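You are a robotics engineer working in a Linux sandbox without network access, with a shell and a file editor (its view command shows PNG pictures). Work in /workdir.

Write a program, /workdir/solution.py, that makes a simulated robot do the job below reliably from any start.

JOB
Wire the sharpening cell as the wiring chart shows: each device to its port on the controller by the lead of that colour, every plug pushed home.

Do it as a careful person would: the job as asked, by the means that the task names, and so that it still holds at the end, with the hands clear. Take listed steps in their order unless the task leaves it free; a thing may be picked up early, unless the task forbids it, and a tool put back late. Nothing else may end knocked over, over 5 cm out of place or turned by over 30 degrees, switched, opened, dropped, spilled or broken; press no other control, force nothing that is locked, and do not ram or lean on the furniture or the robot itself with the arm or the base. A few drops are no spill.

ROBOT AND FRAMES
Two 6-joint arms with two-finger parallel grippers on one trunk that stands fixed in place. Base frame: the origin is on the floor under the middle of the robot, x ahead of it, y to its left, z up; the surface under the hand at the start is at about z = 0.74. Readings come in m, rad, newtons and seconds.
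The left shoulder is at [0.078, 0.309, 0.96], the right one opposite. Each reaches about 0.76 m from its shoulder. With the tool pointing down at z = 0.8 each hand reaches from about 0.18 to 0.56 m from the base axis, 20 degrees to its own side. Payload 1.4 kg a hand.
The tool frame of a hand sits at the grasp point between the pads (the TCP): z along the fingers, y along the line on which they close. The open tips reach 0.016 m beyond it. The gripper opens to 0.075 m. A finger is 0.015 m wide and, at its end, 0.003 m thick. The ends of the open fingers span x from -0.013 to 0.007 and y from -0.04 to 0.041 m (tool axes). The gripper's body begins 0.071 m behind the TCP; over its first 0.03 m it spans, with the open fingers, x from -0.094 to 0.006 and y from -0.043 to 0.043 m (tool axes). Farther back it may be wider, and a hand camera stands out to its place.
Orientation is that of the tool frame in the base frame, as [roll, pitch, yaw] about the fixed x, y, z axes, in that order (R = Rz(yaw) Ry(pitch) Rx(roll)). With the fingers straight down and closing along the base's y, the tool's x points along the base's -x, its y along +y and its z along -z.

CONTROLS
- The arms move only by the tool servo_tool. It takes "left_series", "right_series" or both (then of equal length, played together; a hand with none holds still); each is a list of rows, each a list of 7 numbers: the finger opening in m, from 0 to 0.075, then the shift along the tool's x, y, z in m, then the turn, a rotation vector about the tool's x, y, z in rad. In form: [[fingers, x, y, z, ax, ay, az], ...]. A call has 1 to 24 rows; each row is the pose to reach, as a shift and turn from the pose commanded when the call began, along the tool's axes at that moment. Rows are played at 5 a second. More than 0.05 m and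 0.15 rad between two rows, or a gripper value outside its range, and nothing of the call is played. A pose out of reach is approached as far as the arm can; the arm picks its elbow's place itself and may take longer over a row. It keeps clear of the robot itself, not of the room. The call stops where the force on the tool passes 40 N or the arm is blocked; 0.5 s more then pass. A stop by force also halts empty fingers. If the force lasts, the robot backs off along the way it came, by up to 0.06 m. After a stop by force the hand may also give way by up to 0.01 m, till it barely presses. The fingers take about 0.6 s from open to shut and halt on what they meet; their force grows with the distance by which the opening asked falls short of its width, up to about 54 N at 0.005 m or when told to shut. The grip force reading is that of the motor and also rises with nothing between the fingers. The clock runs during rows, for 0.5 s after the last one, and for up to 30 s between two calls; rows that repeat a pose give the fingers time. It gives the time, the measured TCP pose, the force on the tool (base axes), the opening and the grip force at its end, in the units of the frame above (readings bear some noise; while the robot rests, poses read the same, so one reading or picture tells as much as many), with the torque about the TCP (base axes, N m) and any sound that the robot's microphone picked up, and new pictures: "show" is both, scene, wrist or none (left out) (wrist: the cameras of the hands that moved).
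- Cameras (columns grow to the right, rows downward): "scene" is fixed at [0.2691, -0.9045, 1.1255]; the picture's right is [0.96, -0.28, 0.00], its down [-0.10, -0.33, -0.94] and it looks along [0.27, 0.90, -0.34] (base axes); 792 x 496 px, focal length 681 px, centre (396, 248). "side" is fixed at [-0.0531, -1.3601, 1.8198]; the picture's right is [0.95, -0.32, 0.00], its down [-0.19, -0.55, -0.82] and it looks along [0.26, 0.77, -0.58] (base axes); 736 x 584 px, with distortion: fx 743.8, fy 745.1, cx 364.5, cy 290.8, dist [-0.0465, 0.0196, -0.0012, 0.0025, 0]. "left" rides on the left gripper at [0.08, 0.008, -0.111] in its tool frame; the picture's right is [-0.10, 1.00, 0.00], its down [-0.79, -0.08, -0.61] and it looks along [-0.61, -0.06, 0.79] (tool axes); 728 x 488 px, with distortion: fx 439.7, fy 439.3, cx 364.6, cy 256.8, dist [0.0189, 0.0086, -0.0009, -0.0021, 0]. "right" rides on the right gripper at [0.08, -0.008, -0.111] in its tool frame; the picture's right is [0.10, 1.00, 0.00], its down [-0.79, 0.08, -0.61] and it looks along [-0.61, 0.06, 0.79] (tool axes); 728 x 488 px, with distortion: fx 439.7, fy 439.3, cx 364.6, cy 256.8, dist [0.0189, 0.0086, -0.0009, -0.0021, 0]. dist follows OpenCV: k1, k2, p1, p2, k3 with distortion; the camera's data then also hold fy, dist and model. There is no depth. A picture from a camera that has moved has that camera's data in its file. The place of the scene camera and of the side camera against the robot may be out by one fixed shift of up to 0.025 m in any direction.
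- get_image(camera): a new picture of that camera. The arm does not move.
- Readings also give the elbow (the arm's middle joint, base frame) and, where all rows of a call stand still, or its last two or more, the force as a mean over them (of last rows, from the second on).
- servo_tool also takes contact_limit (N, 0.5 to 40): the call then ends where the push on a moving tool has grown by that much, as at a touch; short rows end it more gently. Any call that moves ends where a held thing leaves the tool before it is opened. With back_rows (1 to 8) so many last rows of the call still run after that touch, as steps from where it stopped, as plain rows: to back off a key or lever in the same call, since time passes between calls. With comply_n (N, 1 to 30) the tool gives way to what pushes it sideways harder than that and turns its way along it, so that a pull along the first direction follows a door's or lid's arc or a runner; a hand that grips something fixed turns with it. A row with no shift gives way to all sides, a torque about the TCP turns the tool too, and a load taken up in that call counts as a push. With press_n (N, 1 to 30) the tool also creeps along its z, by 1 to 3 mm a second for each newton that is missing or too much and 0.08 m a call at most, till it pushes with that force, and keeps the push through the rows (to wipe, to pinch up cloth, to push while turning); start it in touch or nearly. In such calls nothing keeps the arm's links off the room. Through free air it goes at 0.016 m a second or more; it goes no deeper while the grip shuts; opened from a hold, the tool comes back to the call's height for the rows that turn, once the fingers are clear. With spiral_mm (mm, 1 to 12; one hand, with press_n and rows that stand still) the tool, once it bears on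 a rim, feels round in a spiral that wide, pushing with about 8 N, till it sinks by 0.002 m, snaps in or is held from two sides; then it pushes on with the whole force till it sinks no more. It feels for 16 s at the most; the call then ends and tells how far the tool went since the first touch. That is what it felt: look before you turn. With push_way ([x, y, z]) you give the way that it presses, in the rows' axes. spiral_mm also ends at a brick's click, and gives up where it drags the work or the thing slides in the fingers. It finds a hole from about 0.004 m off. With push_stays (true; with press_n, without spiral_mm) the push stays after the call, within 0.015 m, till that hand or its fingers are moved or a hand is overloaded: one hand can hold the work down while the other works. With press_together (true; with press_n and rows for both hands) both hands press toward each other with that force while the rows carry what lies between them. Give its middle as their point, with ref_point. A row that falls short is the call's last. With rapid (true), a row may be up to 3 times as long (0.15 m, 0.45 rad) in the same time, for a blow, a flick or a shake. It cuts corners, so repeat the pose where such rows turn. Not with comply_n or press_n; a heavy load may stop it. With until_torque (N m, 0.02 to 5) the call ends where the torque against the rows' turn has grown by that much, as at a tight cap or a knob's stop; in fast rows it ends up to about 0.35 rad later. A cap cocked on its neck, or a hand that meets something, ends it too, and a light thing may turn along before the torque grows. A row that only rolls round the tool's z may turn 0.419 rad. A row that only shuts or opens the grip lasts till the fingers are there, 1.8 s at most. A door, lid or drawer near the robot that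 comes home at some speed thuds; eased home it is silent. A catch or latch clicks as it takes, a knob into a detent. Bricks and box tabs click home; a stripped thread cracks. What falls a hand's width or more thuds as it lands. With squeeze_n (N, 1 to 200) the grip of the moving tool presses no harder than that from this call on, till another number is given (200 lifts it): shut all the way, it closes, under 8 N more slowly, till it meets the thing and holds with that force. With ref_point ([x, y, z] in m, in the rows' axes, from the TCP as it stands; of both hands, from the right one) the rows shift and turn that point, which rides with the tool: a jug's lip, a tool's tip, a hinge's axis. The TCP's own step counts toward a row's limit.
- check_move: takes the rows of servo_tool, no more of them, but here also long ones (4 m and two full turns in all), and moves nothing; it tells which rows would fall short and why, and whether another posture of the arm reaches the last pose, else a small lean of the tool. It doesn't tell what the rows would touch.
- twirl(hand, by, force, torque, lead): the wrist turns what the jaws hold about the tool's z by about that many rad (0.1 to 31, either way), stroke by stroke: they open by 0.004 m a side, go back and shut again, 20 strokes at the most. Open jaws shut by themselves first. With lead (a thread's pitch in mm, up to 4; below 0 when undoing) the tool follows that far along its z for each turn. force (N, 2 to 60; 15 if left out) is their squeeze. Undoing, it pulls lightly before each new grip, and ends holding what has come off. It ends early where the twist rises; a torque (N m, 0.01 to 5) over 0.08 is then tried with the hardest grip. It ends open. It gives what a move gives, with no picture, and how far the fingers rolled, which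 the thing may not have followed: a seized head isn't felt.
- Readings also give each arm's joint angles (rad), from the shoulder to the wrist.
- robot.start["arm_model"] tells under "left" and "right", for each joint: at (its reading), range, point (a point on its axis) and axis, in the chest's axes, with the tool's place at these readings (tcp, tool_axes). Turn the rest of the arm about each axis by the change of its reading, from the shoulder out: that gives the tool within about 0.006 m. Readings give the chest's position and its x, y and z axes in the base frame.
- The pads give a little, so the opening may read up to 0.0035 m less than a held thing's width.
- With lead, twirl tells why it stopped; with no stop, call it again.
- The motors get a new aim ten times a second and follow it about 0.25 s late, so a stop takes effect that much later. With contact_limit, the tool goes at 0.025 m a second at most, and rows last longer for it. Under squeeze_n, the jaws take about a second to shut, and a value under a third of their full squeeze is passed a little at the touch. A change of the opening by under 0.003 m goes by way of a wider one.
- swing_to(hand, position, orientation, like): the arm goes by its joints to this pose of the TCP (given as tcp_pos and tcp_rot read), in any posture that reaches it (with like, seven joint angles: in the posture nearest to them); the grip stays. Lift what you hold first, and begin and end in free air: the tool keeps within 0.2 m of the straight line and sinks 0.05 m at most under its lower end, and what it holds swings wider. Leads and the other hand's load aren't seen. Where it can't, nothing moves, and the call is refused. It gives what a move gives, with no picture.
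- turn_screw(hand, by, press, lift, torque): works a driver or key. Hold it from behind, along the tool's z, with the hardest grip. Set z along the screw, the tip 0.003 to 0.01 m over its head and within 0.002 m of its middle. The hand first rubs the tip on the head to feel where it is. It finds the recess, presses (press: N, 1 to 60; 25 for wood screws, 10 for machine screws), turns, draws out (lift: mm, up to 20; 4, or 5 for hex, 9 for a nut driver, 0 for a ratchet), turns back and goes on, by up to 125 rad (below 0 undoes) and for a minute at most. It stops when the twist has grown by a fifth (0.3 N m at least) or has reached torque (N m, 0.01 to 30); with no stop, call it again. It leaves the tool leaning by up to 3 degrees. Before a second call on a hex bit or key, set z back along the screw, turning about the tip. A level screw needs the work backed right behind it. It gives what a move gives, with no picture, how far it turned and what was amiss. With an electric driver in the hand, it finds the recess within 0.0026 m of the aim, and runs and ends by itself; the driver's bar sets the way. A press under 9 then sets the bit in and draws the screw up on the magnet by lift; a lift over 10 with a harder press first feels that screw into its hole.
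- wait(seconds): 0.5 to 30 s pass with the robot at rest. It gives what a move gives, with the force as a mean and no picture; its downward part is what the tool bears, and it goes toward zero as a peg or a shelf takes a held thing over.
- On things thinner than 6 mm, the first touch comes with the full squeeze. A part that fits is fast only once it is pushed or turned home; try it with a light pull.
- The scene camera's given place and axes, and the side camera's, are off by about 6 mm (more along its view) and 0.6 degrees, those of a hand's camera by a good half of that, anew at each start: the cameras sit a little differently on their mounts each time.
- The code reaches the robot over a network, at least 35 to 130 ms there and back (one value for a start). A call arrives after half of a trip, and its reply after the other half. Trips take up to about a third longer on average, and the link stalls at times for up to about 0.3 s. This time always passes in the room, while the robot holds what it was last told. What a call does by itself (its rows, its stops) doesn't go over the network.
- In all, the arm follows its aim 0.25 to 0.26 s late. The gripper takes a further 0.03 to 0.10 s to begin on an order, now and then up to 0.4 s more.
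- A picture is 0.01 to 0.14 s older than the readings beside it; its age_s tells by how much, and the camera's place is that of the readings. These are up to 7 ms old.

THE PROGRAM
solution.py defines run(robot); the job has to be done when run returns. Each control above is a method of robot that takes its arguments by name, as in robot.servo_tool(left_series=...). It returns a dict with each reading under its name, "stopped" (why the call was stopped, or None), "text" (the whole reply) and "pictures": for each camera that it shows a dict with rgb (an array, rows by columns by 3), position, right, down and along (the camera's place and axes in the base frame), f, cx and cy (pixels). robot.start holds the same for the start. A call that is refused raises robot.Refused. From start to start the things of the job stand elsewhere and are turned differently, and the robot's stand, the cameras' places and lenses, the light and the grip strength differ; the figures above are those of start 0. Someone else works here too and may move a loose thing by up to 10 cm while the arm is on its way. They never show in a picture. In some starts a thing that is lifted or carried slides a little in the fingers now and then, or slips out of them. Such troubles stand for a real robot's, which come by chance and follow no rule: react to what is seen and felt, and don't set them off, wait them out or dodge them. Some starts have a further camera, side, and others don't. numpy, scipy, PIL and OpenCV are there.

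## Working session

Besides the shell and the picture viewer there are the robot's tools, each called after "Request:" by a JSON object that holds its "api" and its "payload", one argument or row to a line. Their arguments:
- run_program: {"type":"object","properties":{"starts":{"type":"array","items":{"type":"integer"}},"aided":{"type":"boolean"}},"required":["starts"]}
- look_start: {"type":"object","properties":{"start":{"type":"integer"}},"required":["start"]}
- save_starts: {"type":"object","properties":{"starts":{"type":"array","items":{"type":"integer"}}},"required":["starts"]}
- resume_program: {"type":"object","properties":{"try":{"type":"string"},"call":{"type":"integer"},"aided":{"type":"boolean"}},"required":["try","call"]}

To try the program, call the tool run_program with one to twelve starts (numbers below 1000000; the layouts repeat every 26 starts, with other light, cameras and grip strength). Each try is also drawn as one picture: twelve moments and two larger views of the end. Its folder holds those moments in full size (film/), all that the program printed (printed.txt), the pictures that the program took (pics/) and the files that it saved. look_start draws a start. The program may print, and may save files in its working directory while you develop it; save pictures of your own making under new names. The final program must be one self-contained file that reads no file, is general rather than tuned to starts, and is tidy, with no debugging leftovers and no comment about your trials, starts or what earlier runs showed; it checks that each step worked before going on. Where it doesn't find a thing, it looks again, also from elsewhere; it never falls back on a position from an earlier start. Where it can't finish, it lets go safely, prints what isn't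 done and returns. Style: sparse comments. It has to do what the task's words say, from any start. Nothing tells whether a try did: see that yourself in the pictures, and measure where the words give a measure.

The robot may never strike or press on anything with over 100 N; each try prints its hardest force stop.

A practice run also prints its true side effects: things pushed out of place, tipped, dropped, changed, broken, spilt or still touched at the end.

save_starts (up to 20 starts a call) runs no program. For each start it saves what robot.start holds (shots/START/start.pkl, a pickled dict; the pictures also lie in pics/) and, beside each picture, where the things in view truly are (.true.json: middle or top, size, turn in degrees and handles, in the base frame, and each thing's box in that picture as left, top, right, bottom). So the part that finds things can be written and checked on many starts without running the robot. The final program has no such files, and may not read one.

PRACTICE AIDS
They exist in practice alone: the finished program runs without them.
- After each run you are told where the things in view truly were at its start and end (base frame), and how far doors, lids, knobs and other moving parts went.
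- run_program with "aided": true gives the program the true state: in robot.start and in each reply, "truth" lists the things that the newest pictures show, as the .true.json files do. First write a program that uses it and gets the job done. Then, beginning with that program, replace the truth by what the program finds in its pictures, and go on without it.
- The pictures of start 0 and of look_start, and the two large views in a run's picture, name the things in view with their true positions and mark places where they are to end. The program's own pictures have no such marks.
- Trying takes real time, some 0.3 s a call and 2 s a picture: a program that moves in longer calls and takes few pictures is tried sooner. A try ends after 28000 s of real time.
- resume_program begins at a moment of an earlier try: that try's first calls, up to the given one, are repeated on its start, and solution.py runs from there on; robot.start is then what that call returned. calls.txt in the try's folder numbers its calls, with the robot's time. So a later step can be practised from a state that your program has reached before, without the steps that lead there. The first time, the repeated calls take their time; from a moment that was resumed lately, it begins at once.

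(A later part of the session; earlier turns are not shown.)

```bash
cd /workdir && cat src/e_arm.py src/f_plan.py
```

```text
OPEN = 0.075
TAIL, LEASH = np.array([0, 0, -0.05]), 0.26
# How far a joint's aim must lead it before it moves, backward and forward: unloaded, and per N m of load.
FRICTION = np.array([[-9.5, -7.5, -9.0, -9.5, -11.0, -11.0], [9.0, 5.8, 5.0, 8.0, 11.0, 10.5]]) / 1000
LOAD_FRICTION = np.array([[0, -2.4, -1.6, -12.0, -45.0, 0], [0, 1.7, 1.8, 8.5, 42.0, 0]]) / 1000
PLAY = np.array([0.003, 0, 0, 0, 0, 0])
JITTER = np.array([0.0015, 0.0028, 0.0038, 0.003, 0.0022, 0.0022])
SUBSETS = np.array([[k >> j & 1 for j in range(6)] for k in range(1, 64)])
STIFFNESS = np.array([80.0, 80, 80, 10, 10, 10])


class Setback(Exception):
    """A step did not work out; the job may try again."""


class Arm:
    """One arm, driven through its joints' friction. Poses are true ones, by the calibration."""

    def __init__(self, robot, hand, chain, room):
        self.robot, self.hand, self.chain, self.room, self.cal = robot, hand, chain, room, room.cal
        self.other = self.plug = self.anchor = None
        self.side = 1 if hand == 'left' else -1
        self.q, self.motors, self.way = chain.q0.copy(), chain.q0.copy(), np.zeros(6)
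        self.aim, self.aim_q = chain.fk(chain.q0), chain.q0.copy()
        self.grit = np.ones((2, 6))
        self.opening, self.snapped = OPEN, False
        self.read(robot.start)

    def read(self, reply):
        hand = self.hand
        q = np.array(reply[hand + '_joint angles'])[JOINTS]
        T, J = self.chain.jacobian(q)
        R = Rot.from_euler('xyz', reply[hand + '_tcp_rot']).as_matrix()
        trust = np.array([1 / 0.00015] * 3 + [1 / 0.001] * 3)
        e = np.r_[reply[hand + '_tcp_pos'] - T[:3, 3], rotvec(R @ T[:3, :3].T)] * trust
        J = J * trust[:, None]
        q = q + np.linalg.solve(J.T @ J + np.eye(6) / 0.0008 ** 2, J.T @ e)
        # Which side of its play each joint lies on: the one that it is pulled to, or else as far as it has crossed.
        lag = self.aim_q - q
        self.way = np.where(np.abs(lag) > 0.006, np.sign(lag), np.clip(self.way + (q - self.motors) / 0.003, -1, 1))
        self.motors, self.q, self.reply = q, q - PLAY * self.way, reply
        self.gap, self.force = reply[hand + '_finger_gap'], np.array(reply[hand + '_wrist_force'])
        self.snapped |= 'snap' in str(reply.get('heard'))

    @property
    def T(self):
        return self.cal.tool(self.hand, self.q, self.way)

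    def joints(self, T, margin=0.03):
        q = self.cal.joints(self.hand, T)
        return q if self.chain.margin(q) > margin else None

    def postures(self, T):
        return self.chain.ik(inv(self.cal.foot(self.hand)) @ T) - self.cal.x[self.hand][:6]

    def lumps(self, q):
        """For many postures: the tool's pose, and spheres round the hand and the forearm."""
        T, points = self.chain.skeleton(q + self.cal.x[self.hand][:6])
        foot = self.cal.foot(self.hand)
        T, points = foot @ T, apply(foot, points)
        forearm = points[:, :1] + np.linspace(0, 1, 4)[:, None] * (points[:, 1:2] - points[:, :1])
        return T, np.concatenate([placed(T, hand_lumps(self.side)), np.insert(forearm, 3, 0.05, axis=2)], 1)

    def admitted(self, q):
        """For many postures: whether the robot lets the camera come that near to its stand."""
        camera = apply(self.chain.skeleton(q)[0], hand_lumps(self.side)[-1, :3])
        return (camera[:, 0] > 0.195) | (camera[:, 2] > 0.88) | (np.abs(camera[:, 1]) > 0.46)

    def bent(self, q, points, force):
        """For many postures: the aims with which a point of the tool bears down with a force."""
        heights = [(self.chain.skeleton(q + 0.001 * d)[0] @ np.insert(points, 3, 1, axis=1)[..., None])[:, 2, 0]
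                   for d in np.eye(7, 6)]
        return q - (heights[:6] - heights[6]).T / 0.001 * force / STIFFNESS

    def clearance(self, q, alone=False):
        T, lumps = self.lumps(q)
        parts = np.concatenate([placed(T, hand_balls(self.side, round(self.opening, 3))[::3]), lumps[:, 3:]], 1)
        if self.plug is not None:
            parts = np.concatenate([parts, placed(T @ self.plug, np.array([[0, 0, 0.02, 0.012]]))], 1)
        room = np.minimum(self.room.clearance(parts), parts[..., 2] - parts[..., 3] - TABLE).min(1)
        other = 1.0 if alone else gaps(lumps, self.other.lumps(self.other.q[None])[1]).min((1, 2))
        return np.minimum(np.minimum(room, other), np.where(self.admitted(q), 1.0, -0.01))

    def slide(self, q, shift):
        """Postures that lead from q along a straight shift, the hand leaning where the joints need it."""
        path, count = [q], int(np.ceil(norm(shift) / 0.02))
        for _ in range(count):
            J = self.chain.jacobian(path[-1])[1] * np.array([1, 1, 1, 0.06, 0.06, 0.06])[:, None]
            free = np.ones(6, bool)
            for _ in range(3):
                step = np.linalg.solve((J * free).T @ (J * free) + 3e-5 * np.eye(6), shift / count @ (J * free)[:3])
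                free &= ~((path[-1] + step < self.chain.lo + 0.04) & (step < 0)
                          | (path[-1] + step > self.chain.hi - 0.04) & (step > 0))
            path.append(path[-1] + step * free)
        return path

    def column(self, q, level=CRUISE):
        rise = level - self.cal.tool(self.hand, q)[2, 3]
        return self.slide(q, rise * EZ) if rise > 0.005 else [q]

    def span(self, T):
        """For many poses of the tool: how far the held plug's cable has to reach to its other, seated end."""
        if self.plug is None or self.anchor is None:
            return np.zeros(T.shape[:-2])
        return np.linalg.norm(apply(T @ self.plug, TAIL) - self.anchor, axis=-1)

    def route(self, start, goal):
        """Two postures by way of which the arm gets from start to goal without touching anything."""
        rng = np.random.default_rng(0)
        ends = np.array([start, goal])
        need = min(0.025, self.clearance(ends).min() - 0.002)
        leash = max(LEASH, self.span(self.lumps(ends)[0]).max() + 0.005)
        share = np.linspace(0, 1, 9)[:-1, None]
        options = []
        for spread, count in ((0, 1), (0.1, 80), (0.2, 120), (0.35, 200), (0.6, 300)):
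            vias = start + np.outer([1 / 3, 2 / 3], goal - start) + spread * rng.normal(size=(count, 2, 6))
            vias = np.clip(vias, self.chain.lo + 0.04, self.chain.hi - 0.04)
            stops = np.insert(vias, [0, 2], ends, axis=1)
            paths = (stops[:, :-1, None] + share * np.diff(stops, axis=1)[:, :, None]).reshape(-1, 6)
            poses = self.lumps(paths)[0].reshape(count, -1, 4, 4)
            places, pull = poses[..., :3, 3], np.maximum(self.span(poses).max(1) - leash, 0)
            cost = (np.linalg.norm(np.diff(places, axis=1), axis=2).sum(1) + 30 * pull
                    + 0.05 * np.linalg.norm(np.diff(stops, axis=1), axis=2).sum(1))
            cost[self.clearance(paths).reshape(count, -1).min(1) < need] = np.inf
            cost[places[..., 2].min(1) < places[0, [0, -1], 2].min() - 0.03] = np.inf
            best = cost.argmin()
            if np.isfinite(cost[best]):
                options.append((cost[best], list(vias[best])))
                if pull[best] < 0.003:
                    break
        if not options:
            raise Setback('the %s arm finds no free way' % self.hand)
        return cheapest(options)[1]

    def travel(self, goal, pace=0.035, short_by=(0, 0, 0)):
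        """Goes up, over and down to a pose, or to one that is shifted from it."""
        q = self.joints(goal, 0.0)
        if q is None:
            raise Setback('the %s arm cannot reach a pose' % self.hand)
        up, down = self.column(self.q), self.column(self.slide(q, np.array(short_by))[-1])[::-1]
        if self.follow(up[1:] + self.route(up[-1], down[0]) + down, pace):
            raise Setback('the %s arm was stopped on its way' % self.hand)

    def play(self, aims, **options):
        """Plays joint aims as rows; returns why the robot stopped, or None."""
        for first in range(0, len(aims), 16):
            poses = [self.chain.fk(q) for q in aims[first:first + 16]]
            rows = [[self.opening, *D[:3, 3], *rotvec(D[:3, :3])] for D in (inv(self.aim) @ T for T in poses)]
            try:
                reply = self.robot.servo_tool(**{self.hand + '_series': np.array(rows).tolist()}, **options)
            except self.robot.Refused:
                self.rest()
                return 'refused'
            self.aim, self.aim_q = poses[-1], aims[first + len(poses) - 1]
            self.read(reply)
            self.other.read(reply)
            if reply['stopped'] and 'commanded pose is now the measured' in reply['text']:
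                self.aim, self.aim_q = self.chain.fk(self.motors), self.motors
                return reply['stopped']
            if reply['stopped'] or any('out of reach' in key for key in reply):
                self.rest()
                return reply['stopped'] or 'out of reach'
        return None

    def rest(self):
        """Makes the commanded pose a known one again after rows that fell short."""
        for shift in (0.0, 0.005, 0.015, 0.03):
            self.aim_q = self.slide(self.q, np.array([shift, 0, shift]))[-1].copy()
            self.aim = self.chain.fk(self.aim_q)
            try:
                return self.read(self.robot.swing_to(
                    hand=self.hand, position=self.aim[:3, 3].tolist(), like=list(self.reply[self.hand + '_joint angles']),
                    orientation=Rot.from_matrix(self.aim[:3, :3]).as_euler('xyz').tolist()))
            except self.robot.Refused:
                continue
        self.aim, self.aim_q = self.chain.fk(self.motors), self.motors

    def steps(self, start, end, pace):
        """Joint values from start to end, so close that no row passes the pace (m) or the turning limit."""
        count = 1
        while True:
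            qs = [start + (end - start) * k / count for k in range(count + 1)]
            poses = [self.chain.fk(q) for q in qs]
            worst = max(max(d / pace, a / min(0.13, 6 * pace)) for d, a in map(apart, poses, poses[1:]))
            if worst <= 1:
                return qs[1:]
            count = max(count + 1, int(np.ceil(count * worst)))

    def slack(self, q):
        return (FRICTION + LOAD_FRICTION * np.abs(self.chain.weight_torque(q))) * self.grit

    def lead(self, q, step):
        """How far the aims must lie beyond q + step for the joints to make that step."""
        back, forth = self.slack(q)
        return np.where(step > 0, forth, -back) * np.tanh(step / (0.7 * JITTER))

    def learn_friction(self, before, step):
        lag, moved = self.aim_q - self.q, (self.q - before) * np.sign(step)
        for side, edge in enumerate(self.slack(self.q)):
            telling = (step * edge > 0) & ((moved > 0.003) | (lag / edge > 1))
            self.grit[side] = np.clip(self.grit[side] * np.where(telling, 0.5 + 0.5 * lag / edge, 1), 0.5, 1.6)

    def follow(self, path, pace=0.03, **options):
        """Goes through motor angles, leading each joint by its friction."""
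        aims, last, aim = [], self.q, self.aim_q
        self.grit += (1 - self.grit) * min(0.2 + 2 * norm(path[-1] - last), 0.8)
        for goal in path:
            step = goal - last
            for q in self.steps(last, goal, pace):
                ahead = np.clip(q + self.lead(q, step), self.chain.lo + 0.002, self.chain.hi - 0.002)
                aims += self.steps(aim, ahead, 0.045)
                last, aim = q, aims[-1]
        before = self.q
        stopped = self.play(aims + [aim], **options)
        if not stopped:
            self.learn_friction(before, step * (np.abs(step) > 0.004))
        return stopped

    def move(self, goal, pace=0.03, within=None):
        """Goes straight to a pose."""
        start = self.T
        d, a = apart(start, goal)
        count = int(np.ceil(max(d / 0.025, a / 0.2, 1)))
        path = [self.joints(between(start, goal, k / count), 0.0) for k in range(1, count + 1)]
        if path[-1] is None:
            raise Setback('the %s arm cannot reach a pose' % self.hand)
        if self.follow([q for q in path if q is not None], pace) or within and self.settle(goal, within):
            raise Setback('the %s arm was stopped on its way' % self.hand)

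    def withdraw(self, back, rise=0.0, pace=0.012):
        self.follow(self.slide(self.q, rise * EZ - back * self.T[:3, 2])[1:], pace)

    def settle(self, goal, within, point=(0, 0, 0.01), tries=7):
        """Nudges the joints until a point of the tool is where the goal pose has it, within so much along each axis."""
        scale = 1 / np.r_[within * np.ones(3), [0.04] * 3]
        for _ in range(tries):
            T = self.T
            e = np.r_[apply(goal, point) - apply(T, point), rotvec(goal[:3, :3] @ T[:3, :3].T)] * scale
            if VERBOSE[0]: say('  settle', e / scale * 1e3, 'lag', (self.aim_q - self.q) * 1e3)  #D
            if norm(e) < 1:
                break
            _, p, a = self.chain.links(self.q)
            J = np.vstack([np.cross(a, apply(T, point) - p).T, a.T]) * scale[:, None] * SUBSETS[:, None]
            Jt = np.swapaxes(J, 1, 2)
            steps = np.linalg.solve(Jt @ J + np.eye(6) * 30, (Jt @ e)[..., None])
            jitter = np.minimum(JITTER, 0.6 * np.abs(steps[..., 0]) + 0.3 * JITTER)
            expected = ((J @ steps)[..., 0] - e) ** 2 + ((J * jitter[:, None]) ** 2).sum(2)
            step = 0.9 * steps[expected.sum(1).argmin(), :, 0]
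            before, slack = self.q, self.slack(self.q)
            aim = before + np.where(step != 0, step + self.lead(before, step), np.clip(self.aim_q - before, *0.6 * slack))
            stopped = self.play(self.steps(self.aim_q, aim, 0.045) + [aim])
            if stopped:
                return stopped
            self.learn_friction(before, step)
        return None

    def press(self, force, point, ahead=0.002):
        """Bears straight down with a point of the tool."""
        T, p, a = self.chain.links(self.q)
        J = np.vstack([np.cross(a, apply(T, point) - p).T, a.T])
        step = np.linalg.solve(J, [0, 0, -ahead, 0, 0, 0])
        aim = self.q + step + self.lead(self.q, step) - J[2] * force / STIFFNESS
        return self.play(self.steps(self.aim_q, aim, 0.018) + [aim])

    def relax(self):
        for share in (0.5, 0.0):
            self.play(self.steps(self.aim_q, self.q + share * (self.aim_q - self.q), 0.018))

    def grip(self, opening, rows=2, **options):
        self.opening = opening
        return self.play([self.aim_q] * rows, **options)

    def look(self):
        view = View(self.robot.get_image(camera=self.hand)['pictures'][self.hand])
        view.hand, view.q, view.way = self.hand, self.q.copy(), self.way.copy()
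        self.cal.locate(view)
        view.hands = placed(inv(view.T), np.vstack([
            placed(arm.T, hand_balls(arm.side, round(arm.gap + 0.001, 4), True) + [0, 0, 0, margin])
            for arm, margin in ((self, 0.0007), (self.other, 0.003))]))
        view.call = CALLS[0]  #D
        return view
FRONT, REAR = 0.002, 0.008
SPREAD, RELEASE = 0.012, 0.007


def grid(*axes):
    return [a.ravel() for a in np.meshgrid(*axes, indexing='ij')]


def short(value, want):
    return np.maximum(1 - value / want, 0) ** 2


def turn_between(A, B):
    return np.arccos(np.clip(((A[..., :3, :3] * B[..., :3, :3]).sum((-1, -2)) - 1) / 2, -1, 1))


def width_in(colour, H):
    """How wide a plug is between the pads."""
    return 2 * (np.abs(H[..., 1, :2]) @ (np.array(PLUGS[colour][0][:2]) - BEVEL) + BEVEL)


def pin_tip(colour):
    half, pin, _ = PLUGS[colour]
    return EZ * (half[2] + pin)


def effort(arm, q):
    """How near many postures come to the joints' limits and to the arm's full length."""
    margin = arm.chain.margin(q)
    return np.where(margin > 0.04, 3 * short(margin, 0.25) + 3 * short(q[:, 2] - arm.chain.lo[2], 0.6), np.inf)


def strain(arm, T, opening):
    """How awkward it is for an arm to work at each pose, by its joints, the things around and earlier failures."""
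    q = arm.postures(T)
    cost = effort(arm, q) + 3 * short(arm.chain.margin(arm.postures(shifted(T, 0.03 * EZ))), 0.1)
    ok = np.isfinite(cost) & arm.admitted(np.nan_to_num(q))
    balls = hand_balls(arm.side, round(opening, 3))
    want = np.clip(0.004 + 0.15 * (0.016 - balls[:, 2]), 0, 0.018)
    balls = placed(T[ok], balls)
    free = (np.minimum(arm.room.clearance(balls), balls[..., 2] - balls[..., 3] - TABLE) / want)[:, 12:].min(1)
    cost[ok] += np.where(free > 0.2, 6 * short(free, 1), np.inf)
    for other in arm.room.tried:
        cost += 3 * short(turn_between(T, other) + 30 * np.linalg.norm(T[:, :3, 3] - other[:3, 3], axis=1), 1.2)
    return np.where(ok, cost, np.inf), q


def seated(cal, socket, colour, yaw):
    return frame(turns(EZ, yaw) @ DOWN, cal.socket(socket) + [0, 0, PLUGS[colour][0][2]])


def insertion(arm, socket, colour, grips):
    """For each grip: how awkward it is at best to put the plug in a socket, and the plug's pose when home."""
    k, yaw = grid(np.arange(len(grips)), np.array([-90, 90] if colour == 'blue' else range(0, 360, 10)) * DEG)
    P, H = seated(arm.cal, socket, colour, yaw), grips[k]
    T = P @ inv(H)
    cost, q = strain(arm, T, 0.013 + RELEASE)
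    phi = np.arctan2(H[:, 0, 2], H[:, 2, 2])
    cost[(np.abs(phi - 22 * DEG) > 28 * DEG) | (((PAD - H[:, :3, 3]) * H[:, :3, 2]).sum(1) > 0.003)] = np.inf
    ok = np.flatnonzero(np.isfinite(cost))
    for force, price in ((11, np.inf), (15, 4), (20, 1)) if len(ok) else ():
        aims = arm.bent(q[ok], apply(H[ok], pin_tip(colour)), force)
        cost[ok[~arm.admitted(aims) | (arm.chain.margin(aims) < 0.01)]] += price
    cost += ((phi - 22 * DEG) / 0.26) ** 2 + 0.5 * np.nan_to_num(q[:, 4] - np.pi / 2) ** 2 + 0.3 * (1 + T[:, 0, 0])
    best = cost.reshape(len(grips), -1).argmin(1) + np.searchsorted(k, np.arange(len(grips)))
    return cost[best], P[best]


def rear_grips(colour):
    """The grips from which a plug can be pushed home, and what speaks against each."""
    phi, psi, depth = grid(np.arange(10, 41, 5) * DEG, np.arange(4) * np.pi / 2, (REAR, REAR - 0.002))
    return held(phi, psi, depth - PLUGS[colour][0][2]), 500 * (REAR - depth)


def front_grips(colour):
    """The grips that leave a plug's rear free for the other hand, and what speaks against each."""
    phi, psi = grid(np.array([105, 120, -165, -150, -135, -120, -105, -90]) * DEG, np.arange(4) * np.pi / 2)
    return held(phi, psi, PLUGS[colour][0][2] - FRONT), end_on(phi)


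def end_on(phi):
    """The cost of holding a plug so that the hand's camera looks along it."""
    return 1.5 * np.cos(phi + 33 * DEG) ** 6


def picking(arm, plug, colour, front):
    """The best way for an arm to take a loose plug by its front or its rear: cost, tool pose and opening.

    The fingers may stand a little askew to the plug, as it turns when they shut.
    """
    half, P = PLUGS[colour][0], plug.pose
    phi, psi, skew = grid(np.arange(-175, 181, 5) * DEG, np.arange(24) * 15 * DEG, np.arange(-2, 3) * 13 * DEG)
    if front:
        cost = np.where(phi > 0, np.maximum(118 - phi / DEG, 0) / 10, np.hypot(1, np.maximum(phi / DEG + 77, 0) / 8)) ** 2
    else:
        cost = (np.maximum(phi / DEG - 108, 0) / 11) ** 2 + (np.maximum(-76 - phi / DEG, 0) / 6) ** 2
        cost += np.where((np.abs(phi / DEG - 25) < 16) & (np.abs(np.sin(2 * psi)) < 0.1), 0, 3.5)
    R = P[:3, :3] @ turns(-EZ, psi) @ turns(EX, skew) @ turns(-EY, phi)
    keep = (R[:, 2, 2] < -0.5) & (np.abs(R[:, 2, 1]) < 0.42) & (cost < 14)
    if not keep.any():
        return np.inf, None, None
    cost, phi, psi, skew, R = (a[keep] for a in (cost, phi, psi, skew, R))
    T = frame(R, apply(P, EZ * (half[2] - FRONT if front else 0.006 - half[2])) - R @ PAD)
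    opening = width_in(colour, inv(T) @ P) + SPREAD + 0.016 * np.abs(skew)

    def fingers(xs, outward, z):
        x, way, out = grid(xs, (-1, 1), outward)
        y = way * (opening[:, None] / 2 + out)
        return apply(T, np.stack(np.broadcast_arrays(x, y, z), -1))

    lift = np.maximum(arm.room.level(P[:3, 3]) + 0.0005 - fingers((-0.003, 0.006), (0.002,), 0.016)[..., 2].min(1), 0)
    T = shifted(T, np.outer(lift, EZ))
    cost += (strain(arm, T, 2 * half[1] + SPREAD)[0] + end_on(phi) + (lift / 0.004) ** 2 + np.where(lift > 0.007, np.inf, 0)
             + 1.5 * np.sin(2 * psi) ** 2 + (skew / 0.27) ** 2 + (R[:, 2, 1] / 0.28) ** 2
             + (np.arcsin(R[:, 2, 0]) + 10 * DEG) ** 2 / 0.8 ** 2
             + 12 * clutter(plug, colour, fingers((-0.005, 0, 0.005), (-0.004, -0.001, 0.002), 0.013)))
    best = cost.argmin()
    return cost[best], T[best], opening[best]


def crowding(giver, H, taker, grips, colour):
    """For each grip of the taker: how tight it is between the two hands while the plug changes hands."""
    cost = []
    for G in grips:
        worst = np.inf
        for open_giver, open_taker, back_giver, back_taker in ((0, 0, 0, 0), (0, 0.5, 0, 0), (0, 1, 0, 0), (0, 1, 0, 0.01),
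                                                               (0, 1, 0, 0.025), (1, 0, 0, 0), (1, 0, 0.012, 0)):
            a = hand_balls(giver.side, round(width_in(colour, H) + open_giver * SPREAD, 4), True)
            b = hand_balls(taker.side, round(width_in(colour, G) + open_taker * SPREAD, 4), True)
            want = 0.004 + 0.07 * (0.032 - a[:, 2, None] - b[:, 2])
            worst = min(worst, (gaps(placed(backed(np.eye(4), back_giver), a),
                                     placed(backed(H @ inv(G), back_taker), b)) / want).min())
        cost.append(8 * short(worst, 1) + 2 * (G[1, :3] @ H[1, :3]) ** 2 if worst > 0.1 else np.inf)
    return np.array(cost)


def meeting(giver, taker, grips, costs, homes, spot, anchor, shun):
    """Where two hands best meet to pass a plug: the cost, the plug's pose and the taker's grip.

    homes are the plug's later poses by each grip, spot is where the plug had best be, anchor is a point
    that its cable passes, and shun holds poses of the plug that did not work.
    """
    rng = np.random.default_rng(len(shun))
    usable = np.flatnonzero(np.isfinite(costs) & (costs < costs.min() + 4))
    if not len(usable):
        return np.inf, None, None
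    k = rng.choice(usable, 16000)
    P = frame(Rot.random(len(k), random_state=rng).as_matrix(),
              rng.uniform([0.33, -0.2, 0.89], [0.52, 0.2, 0.97], (len(k), 3)))
    for spread in (0.25, 0.12, 0.06, 0):
        poses = P @ inv(giver.plug), P @ inv(grips[k])
        qa, qb = giver.postures(poses[0]), taker.postures(poses[1])
        cost = costs[k] + effort(giver, qa) + 2 * effort(taker, qb)
        ok = np.flatnonzero(np.isfinite(cost))
        for arm, T in zip((giver, taker), poses):
            ok = ok[arm.chain.margin(arm.postures(backed(T[ok], 0.05))) > 0.05][:1500]
        if not len(ok):
            return np.inf, None, None
        P, k, cost, across = P[ok], k[ok], cost[ok], poses[1][ok, :3, 0]
        a, b = giver.lumps(qa[ok])[1], taker.lumps(qb[ok])[1]
        both, d = np.concatenate([a, b], 1), gaps(a, b)
        free = np.minimum(giver.room.clearance(both).min(1),
                          np.minimum(d[:, 6:].min((1, 2)), d[..., 6:].min((1, 2))) - 0.015)
        span = np.linalg.norm(anchor - apply(P, TAIL), axis=1)
        bend = (anchor - apply(P, TAIL)) / span[:, None]
        cost += (8 * short(free, 0.05) + np.where(free < 0.015, np.inf, 0)
                 + 3 * short((both[..., 2] - both[..., 3]).min(1) - TOP, 0.13)
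                 + ((P[:, :3, 3] - spot) ** 2).sum(1) / 0.15 ** 2
                 + np.maximum(span - 0.2, 0) ** 2 / (0.05 if giver.anchor is None else 0.03) ** 2
                 + 0.5 * (1 + (bend * P[:, :3, 2]).sum(1)) + 0.5 * (1 + ((bend - 0.5 * EZ) * across).sum(1))
                 + 0.15 * turn_between(P, giver.T @ giver.plug) ** 2)
        if homes is not None:
            cost += 0.15 * turn_between(P, homes[k]) ** 2
        for Q in shun:
            cost += 4 * short(turn_between(P, Q) + 5 * np.linalg.norm(P[:, :3, 3] - Q[:3, 3], axis=1), 1.2)
        best = np.argsort(cost)[:30]
        if spread:
            again = np.tile(best, 30)
            noise = rng.normal(size=(len(again), 6)) * spread * (np.arange(len(again)) >= len(best))[:, None]
            P = frame(Rot.from_rotvec(noise[:, :3]).as_matrix() @ P[again, :3, :3], P[again, :3, 3] + 0.1 * noise[:, 3:])
            k = k[again]
    return cost[best[0]], P[best[0]], grips[k[best[0]]]


def viewpoint(arm, targets, distance, shun=(), slant=0.0):
    """A pose from which the hand camera sees some places clear of the fingers: its cost, the pose and the line of sight.

    slant is the wanted angle from the vertical; shun holds lines of sight to differ from.
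    """
    yaw, lean, side = grid(np.arange(-90, 91, 15) * DEG, np.arange(-15, 46, 7.5) * DEG, np.arange(-2, 3) * 12 * DEG)
    mount, R = arm.cal.mount(arm.hand), attitude(yaw, lean, side)
    ray = R @ mount[:3, :3] @ unit([0, -0.3, 1])
    T = frame(R, np.mean(targets, axis=0) - distance * ray - R @ mount[:3, 3])
    T = shifted(T, -ray * (np.maximum(0.925 - T[:, 2, 3], 0) / np.maximum(-ray[:, 2], 0.3))[:, None])
    q = arm.postures(T)
    cost = 0.4 * effort(arm, q) + 2 * (np.arccos(-ray[:, 2]) - slant) ** 2 + 0.3 * side ** 2 + 0.1 * yaw ** 2
    for other in shun:
        cost += 5 * short(np.linalg.norm(ray - other, axis=1), 0.6)
    ok = np.isfinite(cost)
    if ok.any():
        cameras = T[ok] @ mount
        seen = apply(inv(cameras), targets)
        x, y = np.abs(seen[..., 0] / seen[..., 2]), seen[..., 1] / seen[..., 2]
        hidden = np.clip(np.max([x - 0.68, -0.47 - y, y + 0.2 - 1.2 * x, y - 0.2], axis=0) / 0.1, 0, 1)
        sight = targets + np.linspace(0.1, 0.6, 7)[:, None, None, None] * (cameras[:, None, :3, 3] - targets)
        hidden = np.maximum(hidden, short(np.maximum(arm.room.clearance(np.insert(sight, 3, 0, axis=3)).min(0), 0), 0.015))
        cost[ok] += 5 * hidden.mean(1) + np.where(arm.clearance(q[ok], alone=True) > 0.02, 0, np.inf)
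    best = cost.argmin()
    return cost[best], T[best], ray[best]
```

```bash
cd /workdir && cat src/g_find.py src/h_hands.py
```

```text
LAMP = np.array([[0.058 + 0.023 * np.cos(a), -0.2 + 0.023 * np.sin(a), z]
                 for a in np.arange(12) * np.pi / 6 for z in (0.785, 0.872)])
# A loose plug: its pose, and pairs of a picture and the plug's pose in that picture's camera.
Plug = namedtuple('Plug', 'pose sights')


def lead_mask(view, colour, room):
    """The pixels of a lead's colour over the table, without the lamp and the lead's seated plugs."""
    mask = (view.tint(colour) > 0.5).astype(np.uint8)
    plugs = [CORNERS * [0.011, 0.011, 0.019] + [0, SOCKETS[name], TOP + 0.019]
             for name, seat in room.plugged.items() if seat.colour == colour]
    for body in [LAMP] * (colour != 'blue') + plugs:
        points = apply(inv(view.T) @ room.cal.row, body)
        if points[:, 2].min() > 0.02:
            cv2.fillConvexPoly(mask, cv2.convexHull(np.round(view.pixels(points)).astype(np.int32)), 0)
    v, u = np.nonzero(mask)
    x, y, _ = view.on_level(np.c_[u, v], TABLE).T
    mask[v, u] = (0.1 < x) & (x < room.cal.place[0] + 0.42) & (np.abs(y) < 0.7)
    return mask


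def overlaps(view, room):
    """The pairs of colours in which a picture shows the first lead lying across the second."""
    masks = {colour: cv2.morphologyEx(lead_mask(view, colour, room), cv2.MORPH_OPEN, np.ones((2, 2))) for colour in PLUGS}
    found = set()
    for upper, lower in permutations(masks, 2):
        _, _, stats, ends = cv2.connectedComponentsWithStats(cv2.dilate(masks[upper], disc(9)) & masks[lower])
        for a, b in combinations(ends[1:][stats[1:, 4] >= 4], 2):
            line = np.linspace(a, b, 11)
            if norm(a - b) < 32 and sample(masks[upper].astype(np.float32), line[4:7]).min() > 0.6:
                found.add((upper, lower))
    return found


def blobs(view, colour, room):
    """The pixels at which something of a lead's colour is as thick as a plug's body."""
    mask = lead_mask(view, colour, room)
    depth = cv2.distanceTransform(mask, cv2.DIST_L2, 5)
    v, u = np.nonzero(mask)
    thick = np.zeros(mask.shape, np.float32)
    thick[v, u] = (depth[v, u] - 0.5) * apply(inv(view.T), view.on_level(np.c_[u, v], TABLE + 0.006))[:, 2] / view.f[0]
    count, labels = cv2.connectedComponents((thick > 0.0036).astype(np.uint8))
    found = []
    for i in range(1, count):
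        v, u = np.nonzero(labels == i)
        weight = thick[v, u] - 0.0035
        if len(u) >= 8 and 0.0044 < thick[v, u].max() < 0.016:
            found.append((weight.sum() / view.scale(view.on_level([u[0], v[0]], TABLE)) ** 2,
                          np.average(np.c_[u, v], axis=0, weights=weight)))
    return [uv for _, uv in sorted(found, key=lambda blob: -blob[0])[:4]]


def crossing_point(a, uv_a, b, uv_b):
    """Where the rays through two pixels of two pictures come closest, by how much they miss, and their angle."""
    ray_a, ray_b = unit(a.rays(uv_a)), unit(b.rays(uv_b))
    normal = np.cross(ray_a, ray_b)
    depth, _, miss = np.linalg.lstsq(np.c_[ray_a, -ray_b, unit(normal)], b.T[:3, 3] - a.T[:3, 3], rcond=None)[0]
    return a.T[:3, 3] + depth * ray_a, abs(miss), norm(normal)


def cable_at_rear(view, colour, C):
    """How much more of the colour continues behind a plug's body than ahead of it, from -1 to 1."""
    half = PLUGS[colour][0]
    tint = cv2.dilate(view.tint(colour), disc(3))
    outline = cv2.convexHull(view.pixels(apply(C, CORNERS * half)).astype(np.float32))
    seen = []
    for way in (-1, 1):
        uv = view.pixels(apply(C, np.outer(way * (half[2] + np.arange(0.002, 0.02, 0.0015)), EZ)))
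        uv = uv[[cv2.pointPolygonTest(outline, (float(u), float(v)), True) < -2 for u, v in uv]][:6]
        seen.append(sample(tint, uv).mean() if len(uv) else 0.0)
    return float(seen[0] - seen[1])


def pointing(yaw, dip, roll=0.0):
    return turns(EZ, yaw) @ turns(EY, np.pi / 2 + dip) @ turns(EZ, roll)


def fit_loose(views, pixels, colour, centre, guess=None):
    """How well a plug fits that two pictures show at these pixels, and that plug."""
    half = PLUGS[colour][0]
    yaw, dip = grid(np.arange(24) * 15 * DEG, np.array([-50, -25, 0, 20, 40, 60, 80]) * DEG)
    along = np.r_[-half[2] - np.array([0.011, 0.007, 0.003]), np.linspace(-1, 1, 4) * (half[2] - 0.004)]
    inset = np.r_[0.001, 0.0015, 0.002, [0.004] * 4]
    spines = centre + along[:, None] * pointing(yaw, dip)[:, None, :, 2]
    misfit = 0.002 * np.abs(dip)
    for view, uv in zip(views, pixels):
        scale = view.scale(centre)
        field = outline_field(view, colour, uv, 0.04 * scale)
        outside = field(view.project(spines.reshape(-1, 3)) + uv - view.project(centre)).reshape(len(yaw), -1) / scale
        misfit += np.clip(outside + inset, 0, 0.005).sum(1)
    starts = [] if guess is None else [guess]
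    for k in np.argsort(misfit)[:25]:
        R = pointing(yaw[k], dip[k])
        if len(starts) < 3 and all(R[:, 2] @ other[:, 2] < 0.8 for other in starts):
            starts.append(R)
    shifts = [view.rays(uv) - view.rays(view.project(centre)) for view, uv in zip(views, pixels)]
    cameras = [shifted(view.T, -shift * view.f[0] / view.scale(centre)) for view, shift in zip(views, shifts)]

    def fit(P):
        P, agree, disagree = fit_plug(views, colour, P, [0.006] * 3 + [0.3] * 3, cameras, 0.003)
        rear = max(cable_at_rear(view, colour, view.fitted) for view in views)
        flat = np.exp(-(P[2, 2] ** 2 + min(P[2, 1] ** 2, P[2, 0] ** 2 + (colour == 'blue'))) / 0.15 ** 2)
        return (agree - 0.6 * disagree + 0.5 * (min(rear, 0.6) - 0.6) + 0.03 * flat,
                Plug(P, [(view, view.fitted) for view in views]))

    score, plug = max((fit(frame(R, centre)) for R in starts), key=lambda option: option[0])
    rolls = np.array([45, 90, 135] if colour == 'blue' else [30, 60]) * DEG
    rolled = [fit(plug.pose @ frame(turns(EZ, roll), np.zeros(3))) for roll in rolls if score < 0.95]
    return max([(score, plug)] + rolled, key=lambda option: option[0])


def resting(plug, colour, room):
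    """Lays a plug's pose flat if it nearly is, and on what is under it if it nearly touches that."""
    (half, pin, pin_half), P = PLUGS[colour], plug.pose
    yaw, dip = np.arctan2(P[1, 2], P[0, 2]), -np.arcsin(P[2, 2])
    if dip > 45 * DEG:
        return plug
    R = pointing(yaw, dip).T @ P[:3, :3]
    roll = np.arctan2(R[1, 0], R[0, 0])
    square = np.round(roll / (np.pi / 2)) * np.pi / 2
    P = frame(pointing(yaw, dip * (abs(dip) > 4 * DEG), roll if abs(roll - square) > 10 * DEG else square), P[:3, 3])
    lowest = min(apply(P, CORNERS * (np.array(half) - BEVEL))[:, 2].min() - BEVEL,
                 apply(P, EZ * (half[2] + pin))[2] - min(pin_half, 0.002))
    above = lowest - room.level(P[:3, 3])
    ray = P[:3, 3] - plug.sights[0][0].T[:3, 3]
    return plug._replace(pose=shifted(P, -above * ray / ray[2]) if -0.015 < above < 0.008 else P)


def find_plugs(views, colour, room, known):
    """Adds to the known plugs those that the last picture and an earlier one both show.

    Returns the places of what looks like a plug but is not yet known.
    """
    def is_new(view, uv, within):
        return all(norm(uv - view.project(plug.pose[:3, 3])) > within * view.scale(plug.pose[:3, 3]) for plug in known)

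    def open_blobs(view):
        return [uv for uv in view.blobs if is_new(view, uv, 0.016)]

    last = views[-1]
    last.blobs = blobs(last, colour, room)
    found = []
    for uv in open_blobs(last):
        pairs = [(*crossing_point(last, uv, view, other), view, other) for view in views[:-1] for other in open_blobs(view)]
        pairs = [pair for pair in pairs if pair[1] < 0.01 and pair[2] > 0.22 and TABLE - 0.025 < pair[0][2] < 0.88]
        for centre, _, _, view, other in sorted(pairs, key=lambda pair: pair[1] - 0.01 * pair[2])[:2]:
            found.append(fit_loose([last, view], [uv, other], colour, centre))
            if found[-1][0] > 0.8:
                break
    for score, plug in sorted(found, key=lambda option: -option[0]):
        say('  fit', score, plug.pose[:3, 3], plug.pose[:3, 2], plug.pose[2, :2])  #D
        if score > 0.45 and is_new(last, last.project(plug.pose[:3, 3]), 0.012):
            known.append(resting(plug, colour, room))
    return [view.on_level(uv, TABLE + 0.01) for view in views[::-1] for uv in open_blobs(view)]


def find_again(view, plug, colour, room):
    """Fits a known plug anew in a closer picture; None if it is not there any more."""
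    place = plug.pose[:3, 3]
    miss, uv = cheapest([(norm(uv - view.project(place)), uv) for uv in blobs(view, colour, room)] + [(np.inf, None)])
    if miss > 0.025 * view.scale(place):
        return None
    ray = unit(place - view.T[:3, 3])
    earlier, C = min(plug.sights, key=lambda sight: unit(place - sight[0].T[:3, 3]) @ ray)
    score, found = fit_loose([view, earlier], [uv, earlier.pixels(C[:3, 3])], colour, view.on_level(uv, place[2]),
                             plug.pose[:3, :3])
    say('  again', score, found.pose[:3, 3], found.pose[:3, 2], found.pose[2, :2])  #D
    return resting(found, colour, room) if score > 0.45 else None


def cable_end(view, colour, room, origin):
    """A place just beyond the farthest piece of a lead that a picture shows, in a list; empty if it shows none."""
    v, u = np.nonzero(cv2.morphologyEx(lead_mask(view, colour, room), cv2.MORPH_OPEN, np.ones((3, 3))))
    if len(u) < 60:
        return []
    end = max(view.on_level(np.c_[u, v], TABLE)[::5], key=lambda place: norm(place - origin))
    return [end + 0.03 * unit((end - origin) * [1, 1, 0])]


def stands(view, socket, room):
    """Whether a picture shows a plug upright in its socket."""
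    seat = room.plugged[socket]
    home = seated(room.cal, socket, *seat)
    P, agree, disagree = fit_plug([view], seat.colour, home, [0.004, 0.004, 0.001, 0.12, 0.12, 0.3])
    say('stands', socket, (P - home)[:3, 3] * 1e3, 'tilt', np.arccos(-P[2, 2]) / DEG, agree, disagree, truthof(view, P, seat.colour))  #D
    return agree - 0.6 * disagree > 0.45 and -P[2, 2] > np.cos(11 * DEG) and apart(P, home)[0] < 0.012


def clutter(plug, colour, points):
    """For many sets of points near a loose plug: the share at which the pictures show a cable or another plug."""
    local = apply(inv(plug.pose), points.reshape(-1, 3))
    maybe, seen = np.ones(len(local)), np.zeros(len(local))
    for view, C in plug.sights:
        body = np.zeros(view.sat.shape, np.uint8)
        outline = view.pixels(apply(C, CORNERS * (np.array(PLUGS[colour][0]) + 0.0008)))
        cv2.fillConvexPoly(body, cv2.convexHull(np.round(outline).astype(np.int32)), 1)
        uv = view.pixels(apply(C, local))
        hidden = np.maximum(sample(body, uv), ~view.inside(uv))
        filled = sample(((view.sat > 0.48) & (view.sat * view.val > 0.09)).astype(np.float32), uv) * (1 - hidden)
        maybe, seen = maybe * np.maximum(filled, hidden), np.maximum(seen, filled)
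    return (maybe * seen).reshape(points.shape[:-1]).mean(-1)
def between_pads(H, colour, gap):
    """The pose that a plug takes between shut pads, given how far apart they stay."""
    phi, s = grip_of(H)
    R = turns(-EY, phi) @ H[:3, :3]
    before = np.arctan2(R[1, 0], R[0, 0])
    psi = (np.round(before / (5 * DEG)) + np.arange(-12, 13)) * 5 * DEG
    grips = held(phi, psi, 0.0)
    width = width_in(colour, grips)
    miss = np.abs(width - PAD_GIVE - gap) + (width > width_in(colour, H) + 0.002)
    best = ((miss / 0.0005) ** 2 + ((psi - before) / 0.45) ** 2 + 1.5 * (np.abs(np.sin(2 * psi)) > 0.1)).argmin()
    if miss[best] > 0.0016:
        raise Setback('the %s plug is not between the fingers' % colour)
    R = grips[best, :3, :3]
    return frame(R, apply(H, s * EZ) * [1, 0, 1] - s * R[:, 2])


def shut(arm, colour, H):
    arm.grip(0.0, 4)
    say('shut', arm.hand, gripinfo(H), arm.gap, arm.reply['stopped'])  #D
    arm.plug = between_pads(H, colour, arm.gap)


def in_hand(arm, colour, depth=0.0006, tipping=0.005):
    """Looks how the plug sits in the fingers; depth and tipping tell how little is known of that."""
    expected = between_pads(arm.plug, colour, arm.gap)
    view = arm.look()
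    ray = expected[:3, 3] - view.mount[:3, 3]
    B = frame(turns(EY, np.arctan2(ray[0], ray[2])), np.zeros(3))

    def fit(slid, tipped, depth, tipping):
        H = frame(turns(EY, tipped), PAD) @ shifted(expected, slid * expected[:3, 2] - PAD)
        H, agree, disagree = fit_plug([view], colour, inv(B) @ H, [0.004, 0.0006, depth, 0.008, tipping, 0.008],
                                      [inv(B) @ view.mount])
        return (agree - disagree) / (agree + disagree + 0.05) - 0.4 * abs(tipped), B @ H

    score, H = fit(0, 0, depth, tipping)
    if score < 0.6 or norm((H - expected)[::2, 3]) > 0.0012 + 1.5 * depth:
        say('in hand: slid?', score, gripinfo(H))  #D
        moves = [(slid, 0) for slid in (0, -0.005, 0.005, -0.01, 0.01)] + [(0, k * 0.2) for k in (-3, -2, -1, 1, 2, 3)]
        score, H = max((fit(*move, 0.002, max(tipping, 0.025)) for move in moves), key=lambda option: option[0])
    say('in hand', arm.hand, gripinfo(arm.plug), '->', gripinfo(H), score, arm.gap, truthof(view, view.tool @ H, colour))  #D
    view.fitted = inv(view.mount) @ H  #D
    dump('hand', [view], colour)  #D
    if score < 0.25:
        raise Setback('the %s plug is not seen in the fingers' % colour)
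    arm.plug = H
    return view


def park(arm):
    T = frame(attitude(0, 25 * DEG), [0.3, 0.36 * arm.side, 1.04])
    if apart(arm.T, T)[0] > 0.03:
        arm.travel(T)


def pick(arm, colour, plug, front):
    """Takes a loose plug by its front or its rear and lifts it."""
    def aim():
        cost, T, opening = picking(arm, plug, colour, front)
        if not np.isfinite(cost):
            raise Setback('the %s plug is out of reach' % colour)
        say('aim', cost, gripinfo(inv(T) @ plug.pose), 'skew', np.arcsin(T[:3, 1] @ plug.pose[:3, 2]) / DEG, 'tilt', np.arcsin(T[2, 1]) / DEG, 'q2', arm.postures(T)[2])  #D
        arm.opening = opening
        return T, unit(EZ - T[2, 1] * T[:3, 1])

    park(arm.other)
    T, up = aim()
    try:
        arm.travel(T, short_by=0.055 * up)
        view = arm.look()
        plug = find_again(view, plug, colour, arm.room)
        dump('hover', view, colour, [inv(view.T) @ plug.pose] if plug else [])  #D
        if plug is None:
            raise Setback('the %s plug is no longer where it was' % colour)
        T, up = aim()
        if apart(arm.T, T)[1] > 0.6:
            arm.travel(T, short_by=0.055 * up)
        arm.move(shifted(T, 0.018 * up), 0.015, 0.002)
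        view = arm.look()
        P, agree, disagree = fit_plug([view], colour, plug.pose, [0.004, 0.004, 0.0006, 0.03, 0.03, 0.15])
        dump('low', view, colour)  #D
        say('low', (P - plug.pose)[:3, 3] * 1e3, agree, disagree, truthof(view, P, colour))  #D
        if agree - 0.6 * disagree < 0.35:
            raise Setback('the %s plug is no longer where it was' % colour)
        T = P @ inv(plug.pose) @ T
        arm.move(shifted(T, 0.01 * up), 0.006, 0.0015)
        arm.move(T, 0.004)
        arm.settle(T, (0.0018, 0.0018, 0.0012), tries=2)
        say('touch', (arm.T - T)[:3, 3] * 1e3)  #D
        if apart(arm.T, T)[0] > 0.006:
            raise Setback('the fingers do not get down to the %s plug' % colour)
        shut(arm, colour, inv(arm.T) @ P)
    finally:
        arm.room.tried.append(T)
    arm.withdraw(0, 0.04, 0.015)
    in_hand(arm, colour, 0.0015, 0.06)


def taking(giver, colour, socket):
    """The grips by which the other hand may take a held plug, their costs, and the plug's poses when home."""
    taker = giver.other
    rear, rear_costs = rear_grips(colour)
    if grip_of(giver.plug)[1] > 0:
        grips, (costs, homes) = rear, insertion(taker, socket, colour, rear)
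        costs = costs + rear_costs
    else:
        (grips, costs), homes = front_grips(colour), None
        later = insertion(giver, socket, colour, rear)[0] + rear_costs
        good = later < later.min() + 1.5
        costs = costs + [np.min(crowding(taker, G, giver, rear[good], colour) + later[good], initial=np.inf) for G in grips]
    return grips, costs + crowding(giver, giver.plug, taker, grips, colour), homes


def take(giver, colour, P, G):
    """Brings a held plug to the pose P, where the other hand shuts on it with the grip G."""
    taker = giver.other
    giver.travel(P @ inv(giver.plug), 0.025)
    seen = in_hand(giver, colour)
    if crowding(giver, giver.plug, taker, G[None], colour)[0] > 7.5:
        raise Setback('the %s plug has shifted in the fingers' % colour)
    P = giver.T @ giver.plug
    taker.opening = width_in(colour, G) + SPREAD + 0.012
    taker.travel(backed(P @ inv(G), 0.05))
    for back in (0.03, 0.012):
        taker.move(backed(P @ inv(G), back), 0.012, 0.002)
        view = taker.look()
        before = P  #D
        P = aligned(view, colour, P, 0.008 + 0.3 * back)
        camera = shifted(giver.T @ seen.mount, P[:3, 3] - (giver.T @ giver.plug)[:3, 3])
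        Q, agree, disagree = fit_plug([view, seen], colour, P, [0.003] * 3 + [0.05] * 3, [view.T, camera])
        say('take', (inv(taker.T) @ Q - inv(taker.T) @ before)[:3, 3] * 1e3, np.degrees(apart(P, Q)[1]), agree, disagree, truthof(view, Q, colour))  #D
        dump('take', [view], colour)  #D
        if disagree > 0.45 * agree:
            raise Setback('the other hand does not make out the %s plug' % colour)
        P = Q
        taker.opening = width_in(colour, G) + SPREAD
    before = giver.T @ giver.plug
    taker.move(P @ inv(G), 0.005, 0.001)
    P = giver.T @ giver.plug @ inv(before) @ P
    say('at', (inv(taker.T) @ P - G)[:3, 3] * 1e3, 'giver moved', apart(giver.T @ giver.plug, before)[0] * 1e3)  #D
    if apart(taker.T @ G, P)[0] > 0.0035:
        raise Setback('the hands did not meet to pass the %s plug' % colour)
    shut(taker, colour, inv(taker.T) @ P)


def hand_over(giver, colour, socket, spot, anchor):
    """Passes a plug to the other hand, which takes it by the free end."""
    taker, shun = giver.other, []
    while taker.plug is None:
        cost, P, G = meeting(giver, taker, *taking(giver, colour, socket), spot, anchor, shun)
        if not np.isfinite(cost) or len(shun) == 3:
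            raise Setback('the hands cannot pass the %s plug' % colour)
        say('meet', giver.hand, cost, P[:3, 3], P[:3, 2], gripinfo(G), 'q2', giver.postures(P @ inv(giver.plug))[2], taker.postures(P @ inv(G))[2])  #D
        try:
            take(giver, colour, P, G)
        except Setback:
            say('RETAKE', sys.exc_info()[1])  #D
            shun.append(P)
            if apart(taker.T, giver.T)[0] < 0.1:
                taker.grip(taker.gap + SPREAD if taker.opening == 0 else taker.opening, 3)
                taker.withdraw(0.05)
            park(taker)
            in_hand(giver, colour)
    giver.grip(giver.gap + SPREAD, 3)
    giver.plug = None
    giver.withdraw(0.03, pace=0.01)
    giver.withdraw(0.035, pace=0.02)
    park(giver)
    in_hand(taker, colour, 0.0025, 0.02)


def pin_at(arm, colour, R, place):
    """The tool's pose that puts the held plug's tip at a place, with the plug turned as R."""
    return frame(R, place - R @ pin_tip(colour)) @ inv(arm.plug)


def opening_of(socket, view, cal, level):
    """Where a picture shows a socket's opening, by the marks around it if it is hidden."""
    places = apply(cal.row, MARKS)
    marks = view.marks()
    pairs = match_marks(marks, places, 0.005)
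    uv = view.project(cal.socket(socket))
    if len(pairs):
        weight = 1 / (np.linalg.norm(places[pairs[:, 0]] - cal.socket(socket), axis=1) + 0.015) ** 2
        uv = uv + np.average(marks[pairs[:, 1], :2] - view.project(places[pairs[:, 0]]), 0, weight)
    say('hole', list(SOCKETS).index(socket) in pairs[:, 0], len(pairs), uv - view.project(cal.socket(socket)))  #D
    return view.on_level(uv, level)


def lower(arm, colour, R, place, within):
    """Lets the pin down on a place until it rests there, within so much, or is well below it."""
    tip, stalls = apply(arm.plug, pin_tip(colour)), 0
    T = pin_at(arm, colour, R, place + 0.004 * EZ)
    arm.move(T, 0.004)
    arm.settle(T, (within, within, 0.002), tip, 4)
    lowest, grit = apply(arm.T, tip)[2], arm.grit.copy()
    trace = [(apply(arm.T, tip) - place) * 1e3]  #D
    for _ in range(16):
        arm.settle(pin_at(arm, colour, R, np.r_[place[:2], lowest - 0.0022 - 0.001 * min(stalls, 2)]), 0.0008, tip, 1)
        at = apply(arm.T, tip)
        stalls, lowest = (stalls + 1, lowest) if at[2] > lowest - 0.0006 else (0, at[2])
        # What stops the pin is not the joints' friction.
        arm.grit = grit.copy()
        trace.append((at - place) * 1e3)  #D
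        if stalls >= 3 and norm((at - place)[:2]) < within or stalls == 7 or lowest < place[2] - 0.006:
            break
    say('lower', *['%.1f,%.1f,%.1f' % tuple(t) for t in trace], truthof(None, arm.T @ arm.plug, colour))  #D


def push_home(arm, colour, level):
    """Presses the held plug down, harder step by step; returns whether it went home."""
    tip = apply(arm.plug, pin_tip(colour))
    sunk = level - apply(arm.T, tip)[2]
    trace = []  #D
    for force in (4, 8, 11, 14, 17, 20, 24):
        if arm.snapped or force > 14 and sunk < 0.0015 and level - apply(arm.T, tip)[2] < 0.006:
            break
        arm.press(force, tip)
        trace.append('%d:%.1f' % (force, (apply(arm.T, tip)[2] - level) * 1e3))  #D
    if arm.snapped:
        arm.press(10, tip)
    arm.relax()
    say('push', *trace, 'relaxed', (apply(arm.T, tip)[2] - level) * 1e3, arm.snapped, truthof(None, arm.T @ arm.plug, colour))  #D
    return arm.snapped or level - apply(arm.T, tip)[2] > PLUGS[colour][1] - 0.001


def insert(arm, colour, socket):
    """One go at a socket with the held plug; returns whether it is home."""
    cal = arm.cal
    (cost,), (home,) = insertion(arm, socket, colour, arm.plug[None])
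    say('insert', colour, socket, arm.hand, cost, 'q2', arm.postures(home @ inv(arm.plug))[2])  #D
    if not np.isfinite(cost):
        raise Setback('the %s plug is held badly for its socket' % colour)
    R = home[:3, :3]
    arm.room.tried.append(home @ inv(arm.plug))
    arm.travel(pin_at(arm, colour, R, cal.socket(socket) + 0.018 * EZ), 0.025)
    view = in_hand(arm, colour)
    cal.learn(view)
    hole = opening_of(socket, view, cal, TOP)
    away = unit((hole - view.T[:3, 3]) * [1, 1, 0])
    # With the pin's tip resting beside the opening, one picture tells how far apart they are.
    lower(arm, colour, R, hole + away * (0.009 + PLUGS[colour][2]), 0.002)
    view = in_hand(arm, colour)
    level = np.clip(apply(arm.T @ arm.plug, pin_tip(colour))[2], TOP - 0.008, TOP + 0.008)
    hole = opening_of(socket, view, cal, level)
    dump('socket', view, colour, marks=[hole])  #D
    for nudge in (0, -0.0018, 0.0018):
        arm.withdraw(0, level + 0.006 - apply(arm.T @ arm.plug, pin_tip(colour))[2])
        arm.snapped = False
        lower(arm, colour, R, hole + nudge * away, 0.0008)
        if push_home(arm, colour, level):
            return True
    arm.withdraw(0, 0.025)
    return False


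def let_go(arm):
    arm.grip(arm.gap + RELEASE + PAD_GIVE, 3)
    arm.plug = None
    arm.withdraw(0.02, 0.015, 0.01)
    arm.follow(arm.column(arm.q, 0.95), 0.02)


def lay_down(arm, colour, near):
    """Lays the held plug on the table, where both hands reach it well."""
    yaw, lean, dx, dy = grid(np.arange(-90, 91, 15) * DEG, np.arange(-15, 46, 10) * DEG, (-0.11, 0.14, 0.17),
                             np.arange(-3, 4) * 0.04)
    T = frame(attitude(yaw, lean), near + np.c_[dx, dy, 0 * dx])
    P = T @ arm.plug
    low = np.minimum(apply(P, np.array([pin_tip(colour), -0.02 * EZ]))[..., 2].min(1) - 0.005, T[:, 2, 3] - 0.016)
    T = shifted(T, np.outer(TABLE + 0.002 - low, EZ))
    cost = (strain(arm, T, 0.03)[0] + 3 * P[:, 2, 2] ** 2 + 0.5 * P[:, 0, 2] + 2 * (dx < 0)
            + 8 * np.linalg.norm(T[:, :2, 3] - [0.45, 0], axis=1) + 100 * np.maximum(arm.span(T) - 0.22, 0))
    T = T[cost.argmin()]
    say('lay down', T[:3, 3], cost.min())  #D
    arm.travel(T, 0.02, 0.02 * EZ)
    arm.move(T, 0.006)
    let_go(arm)
```

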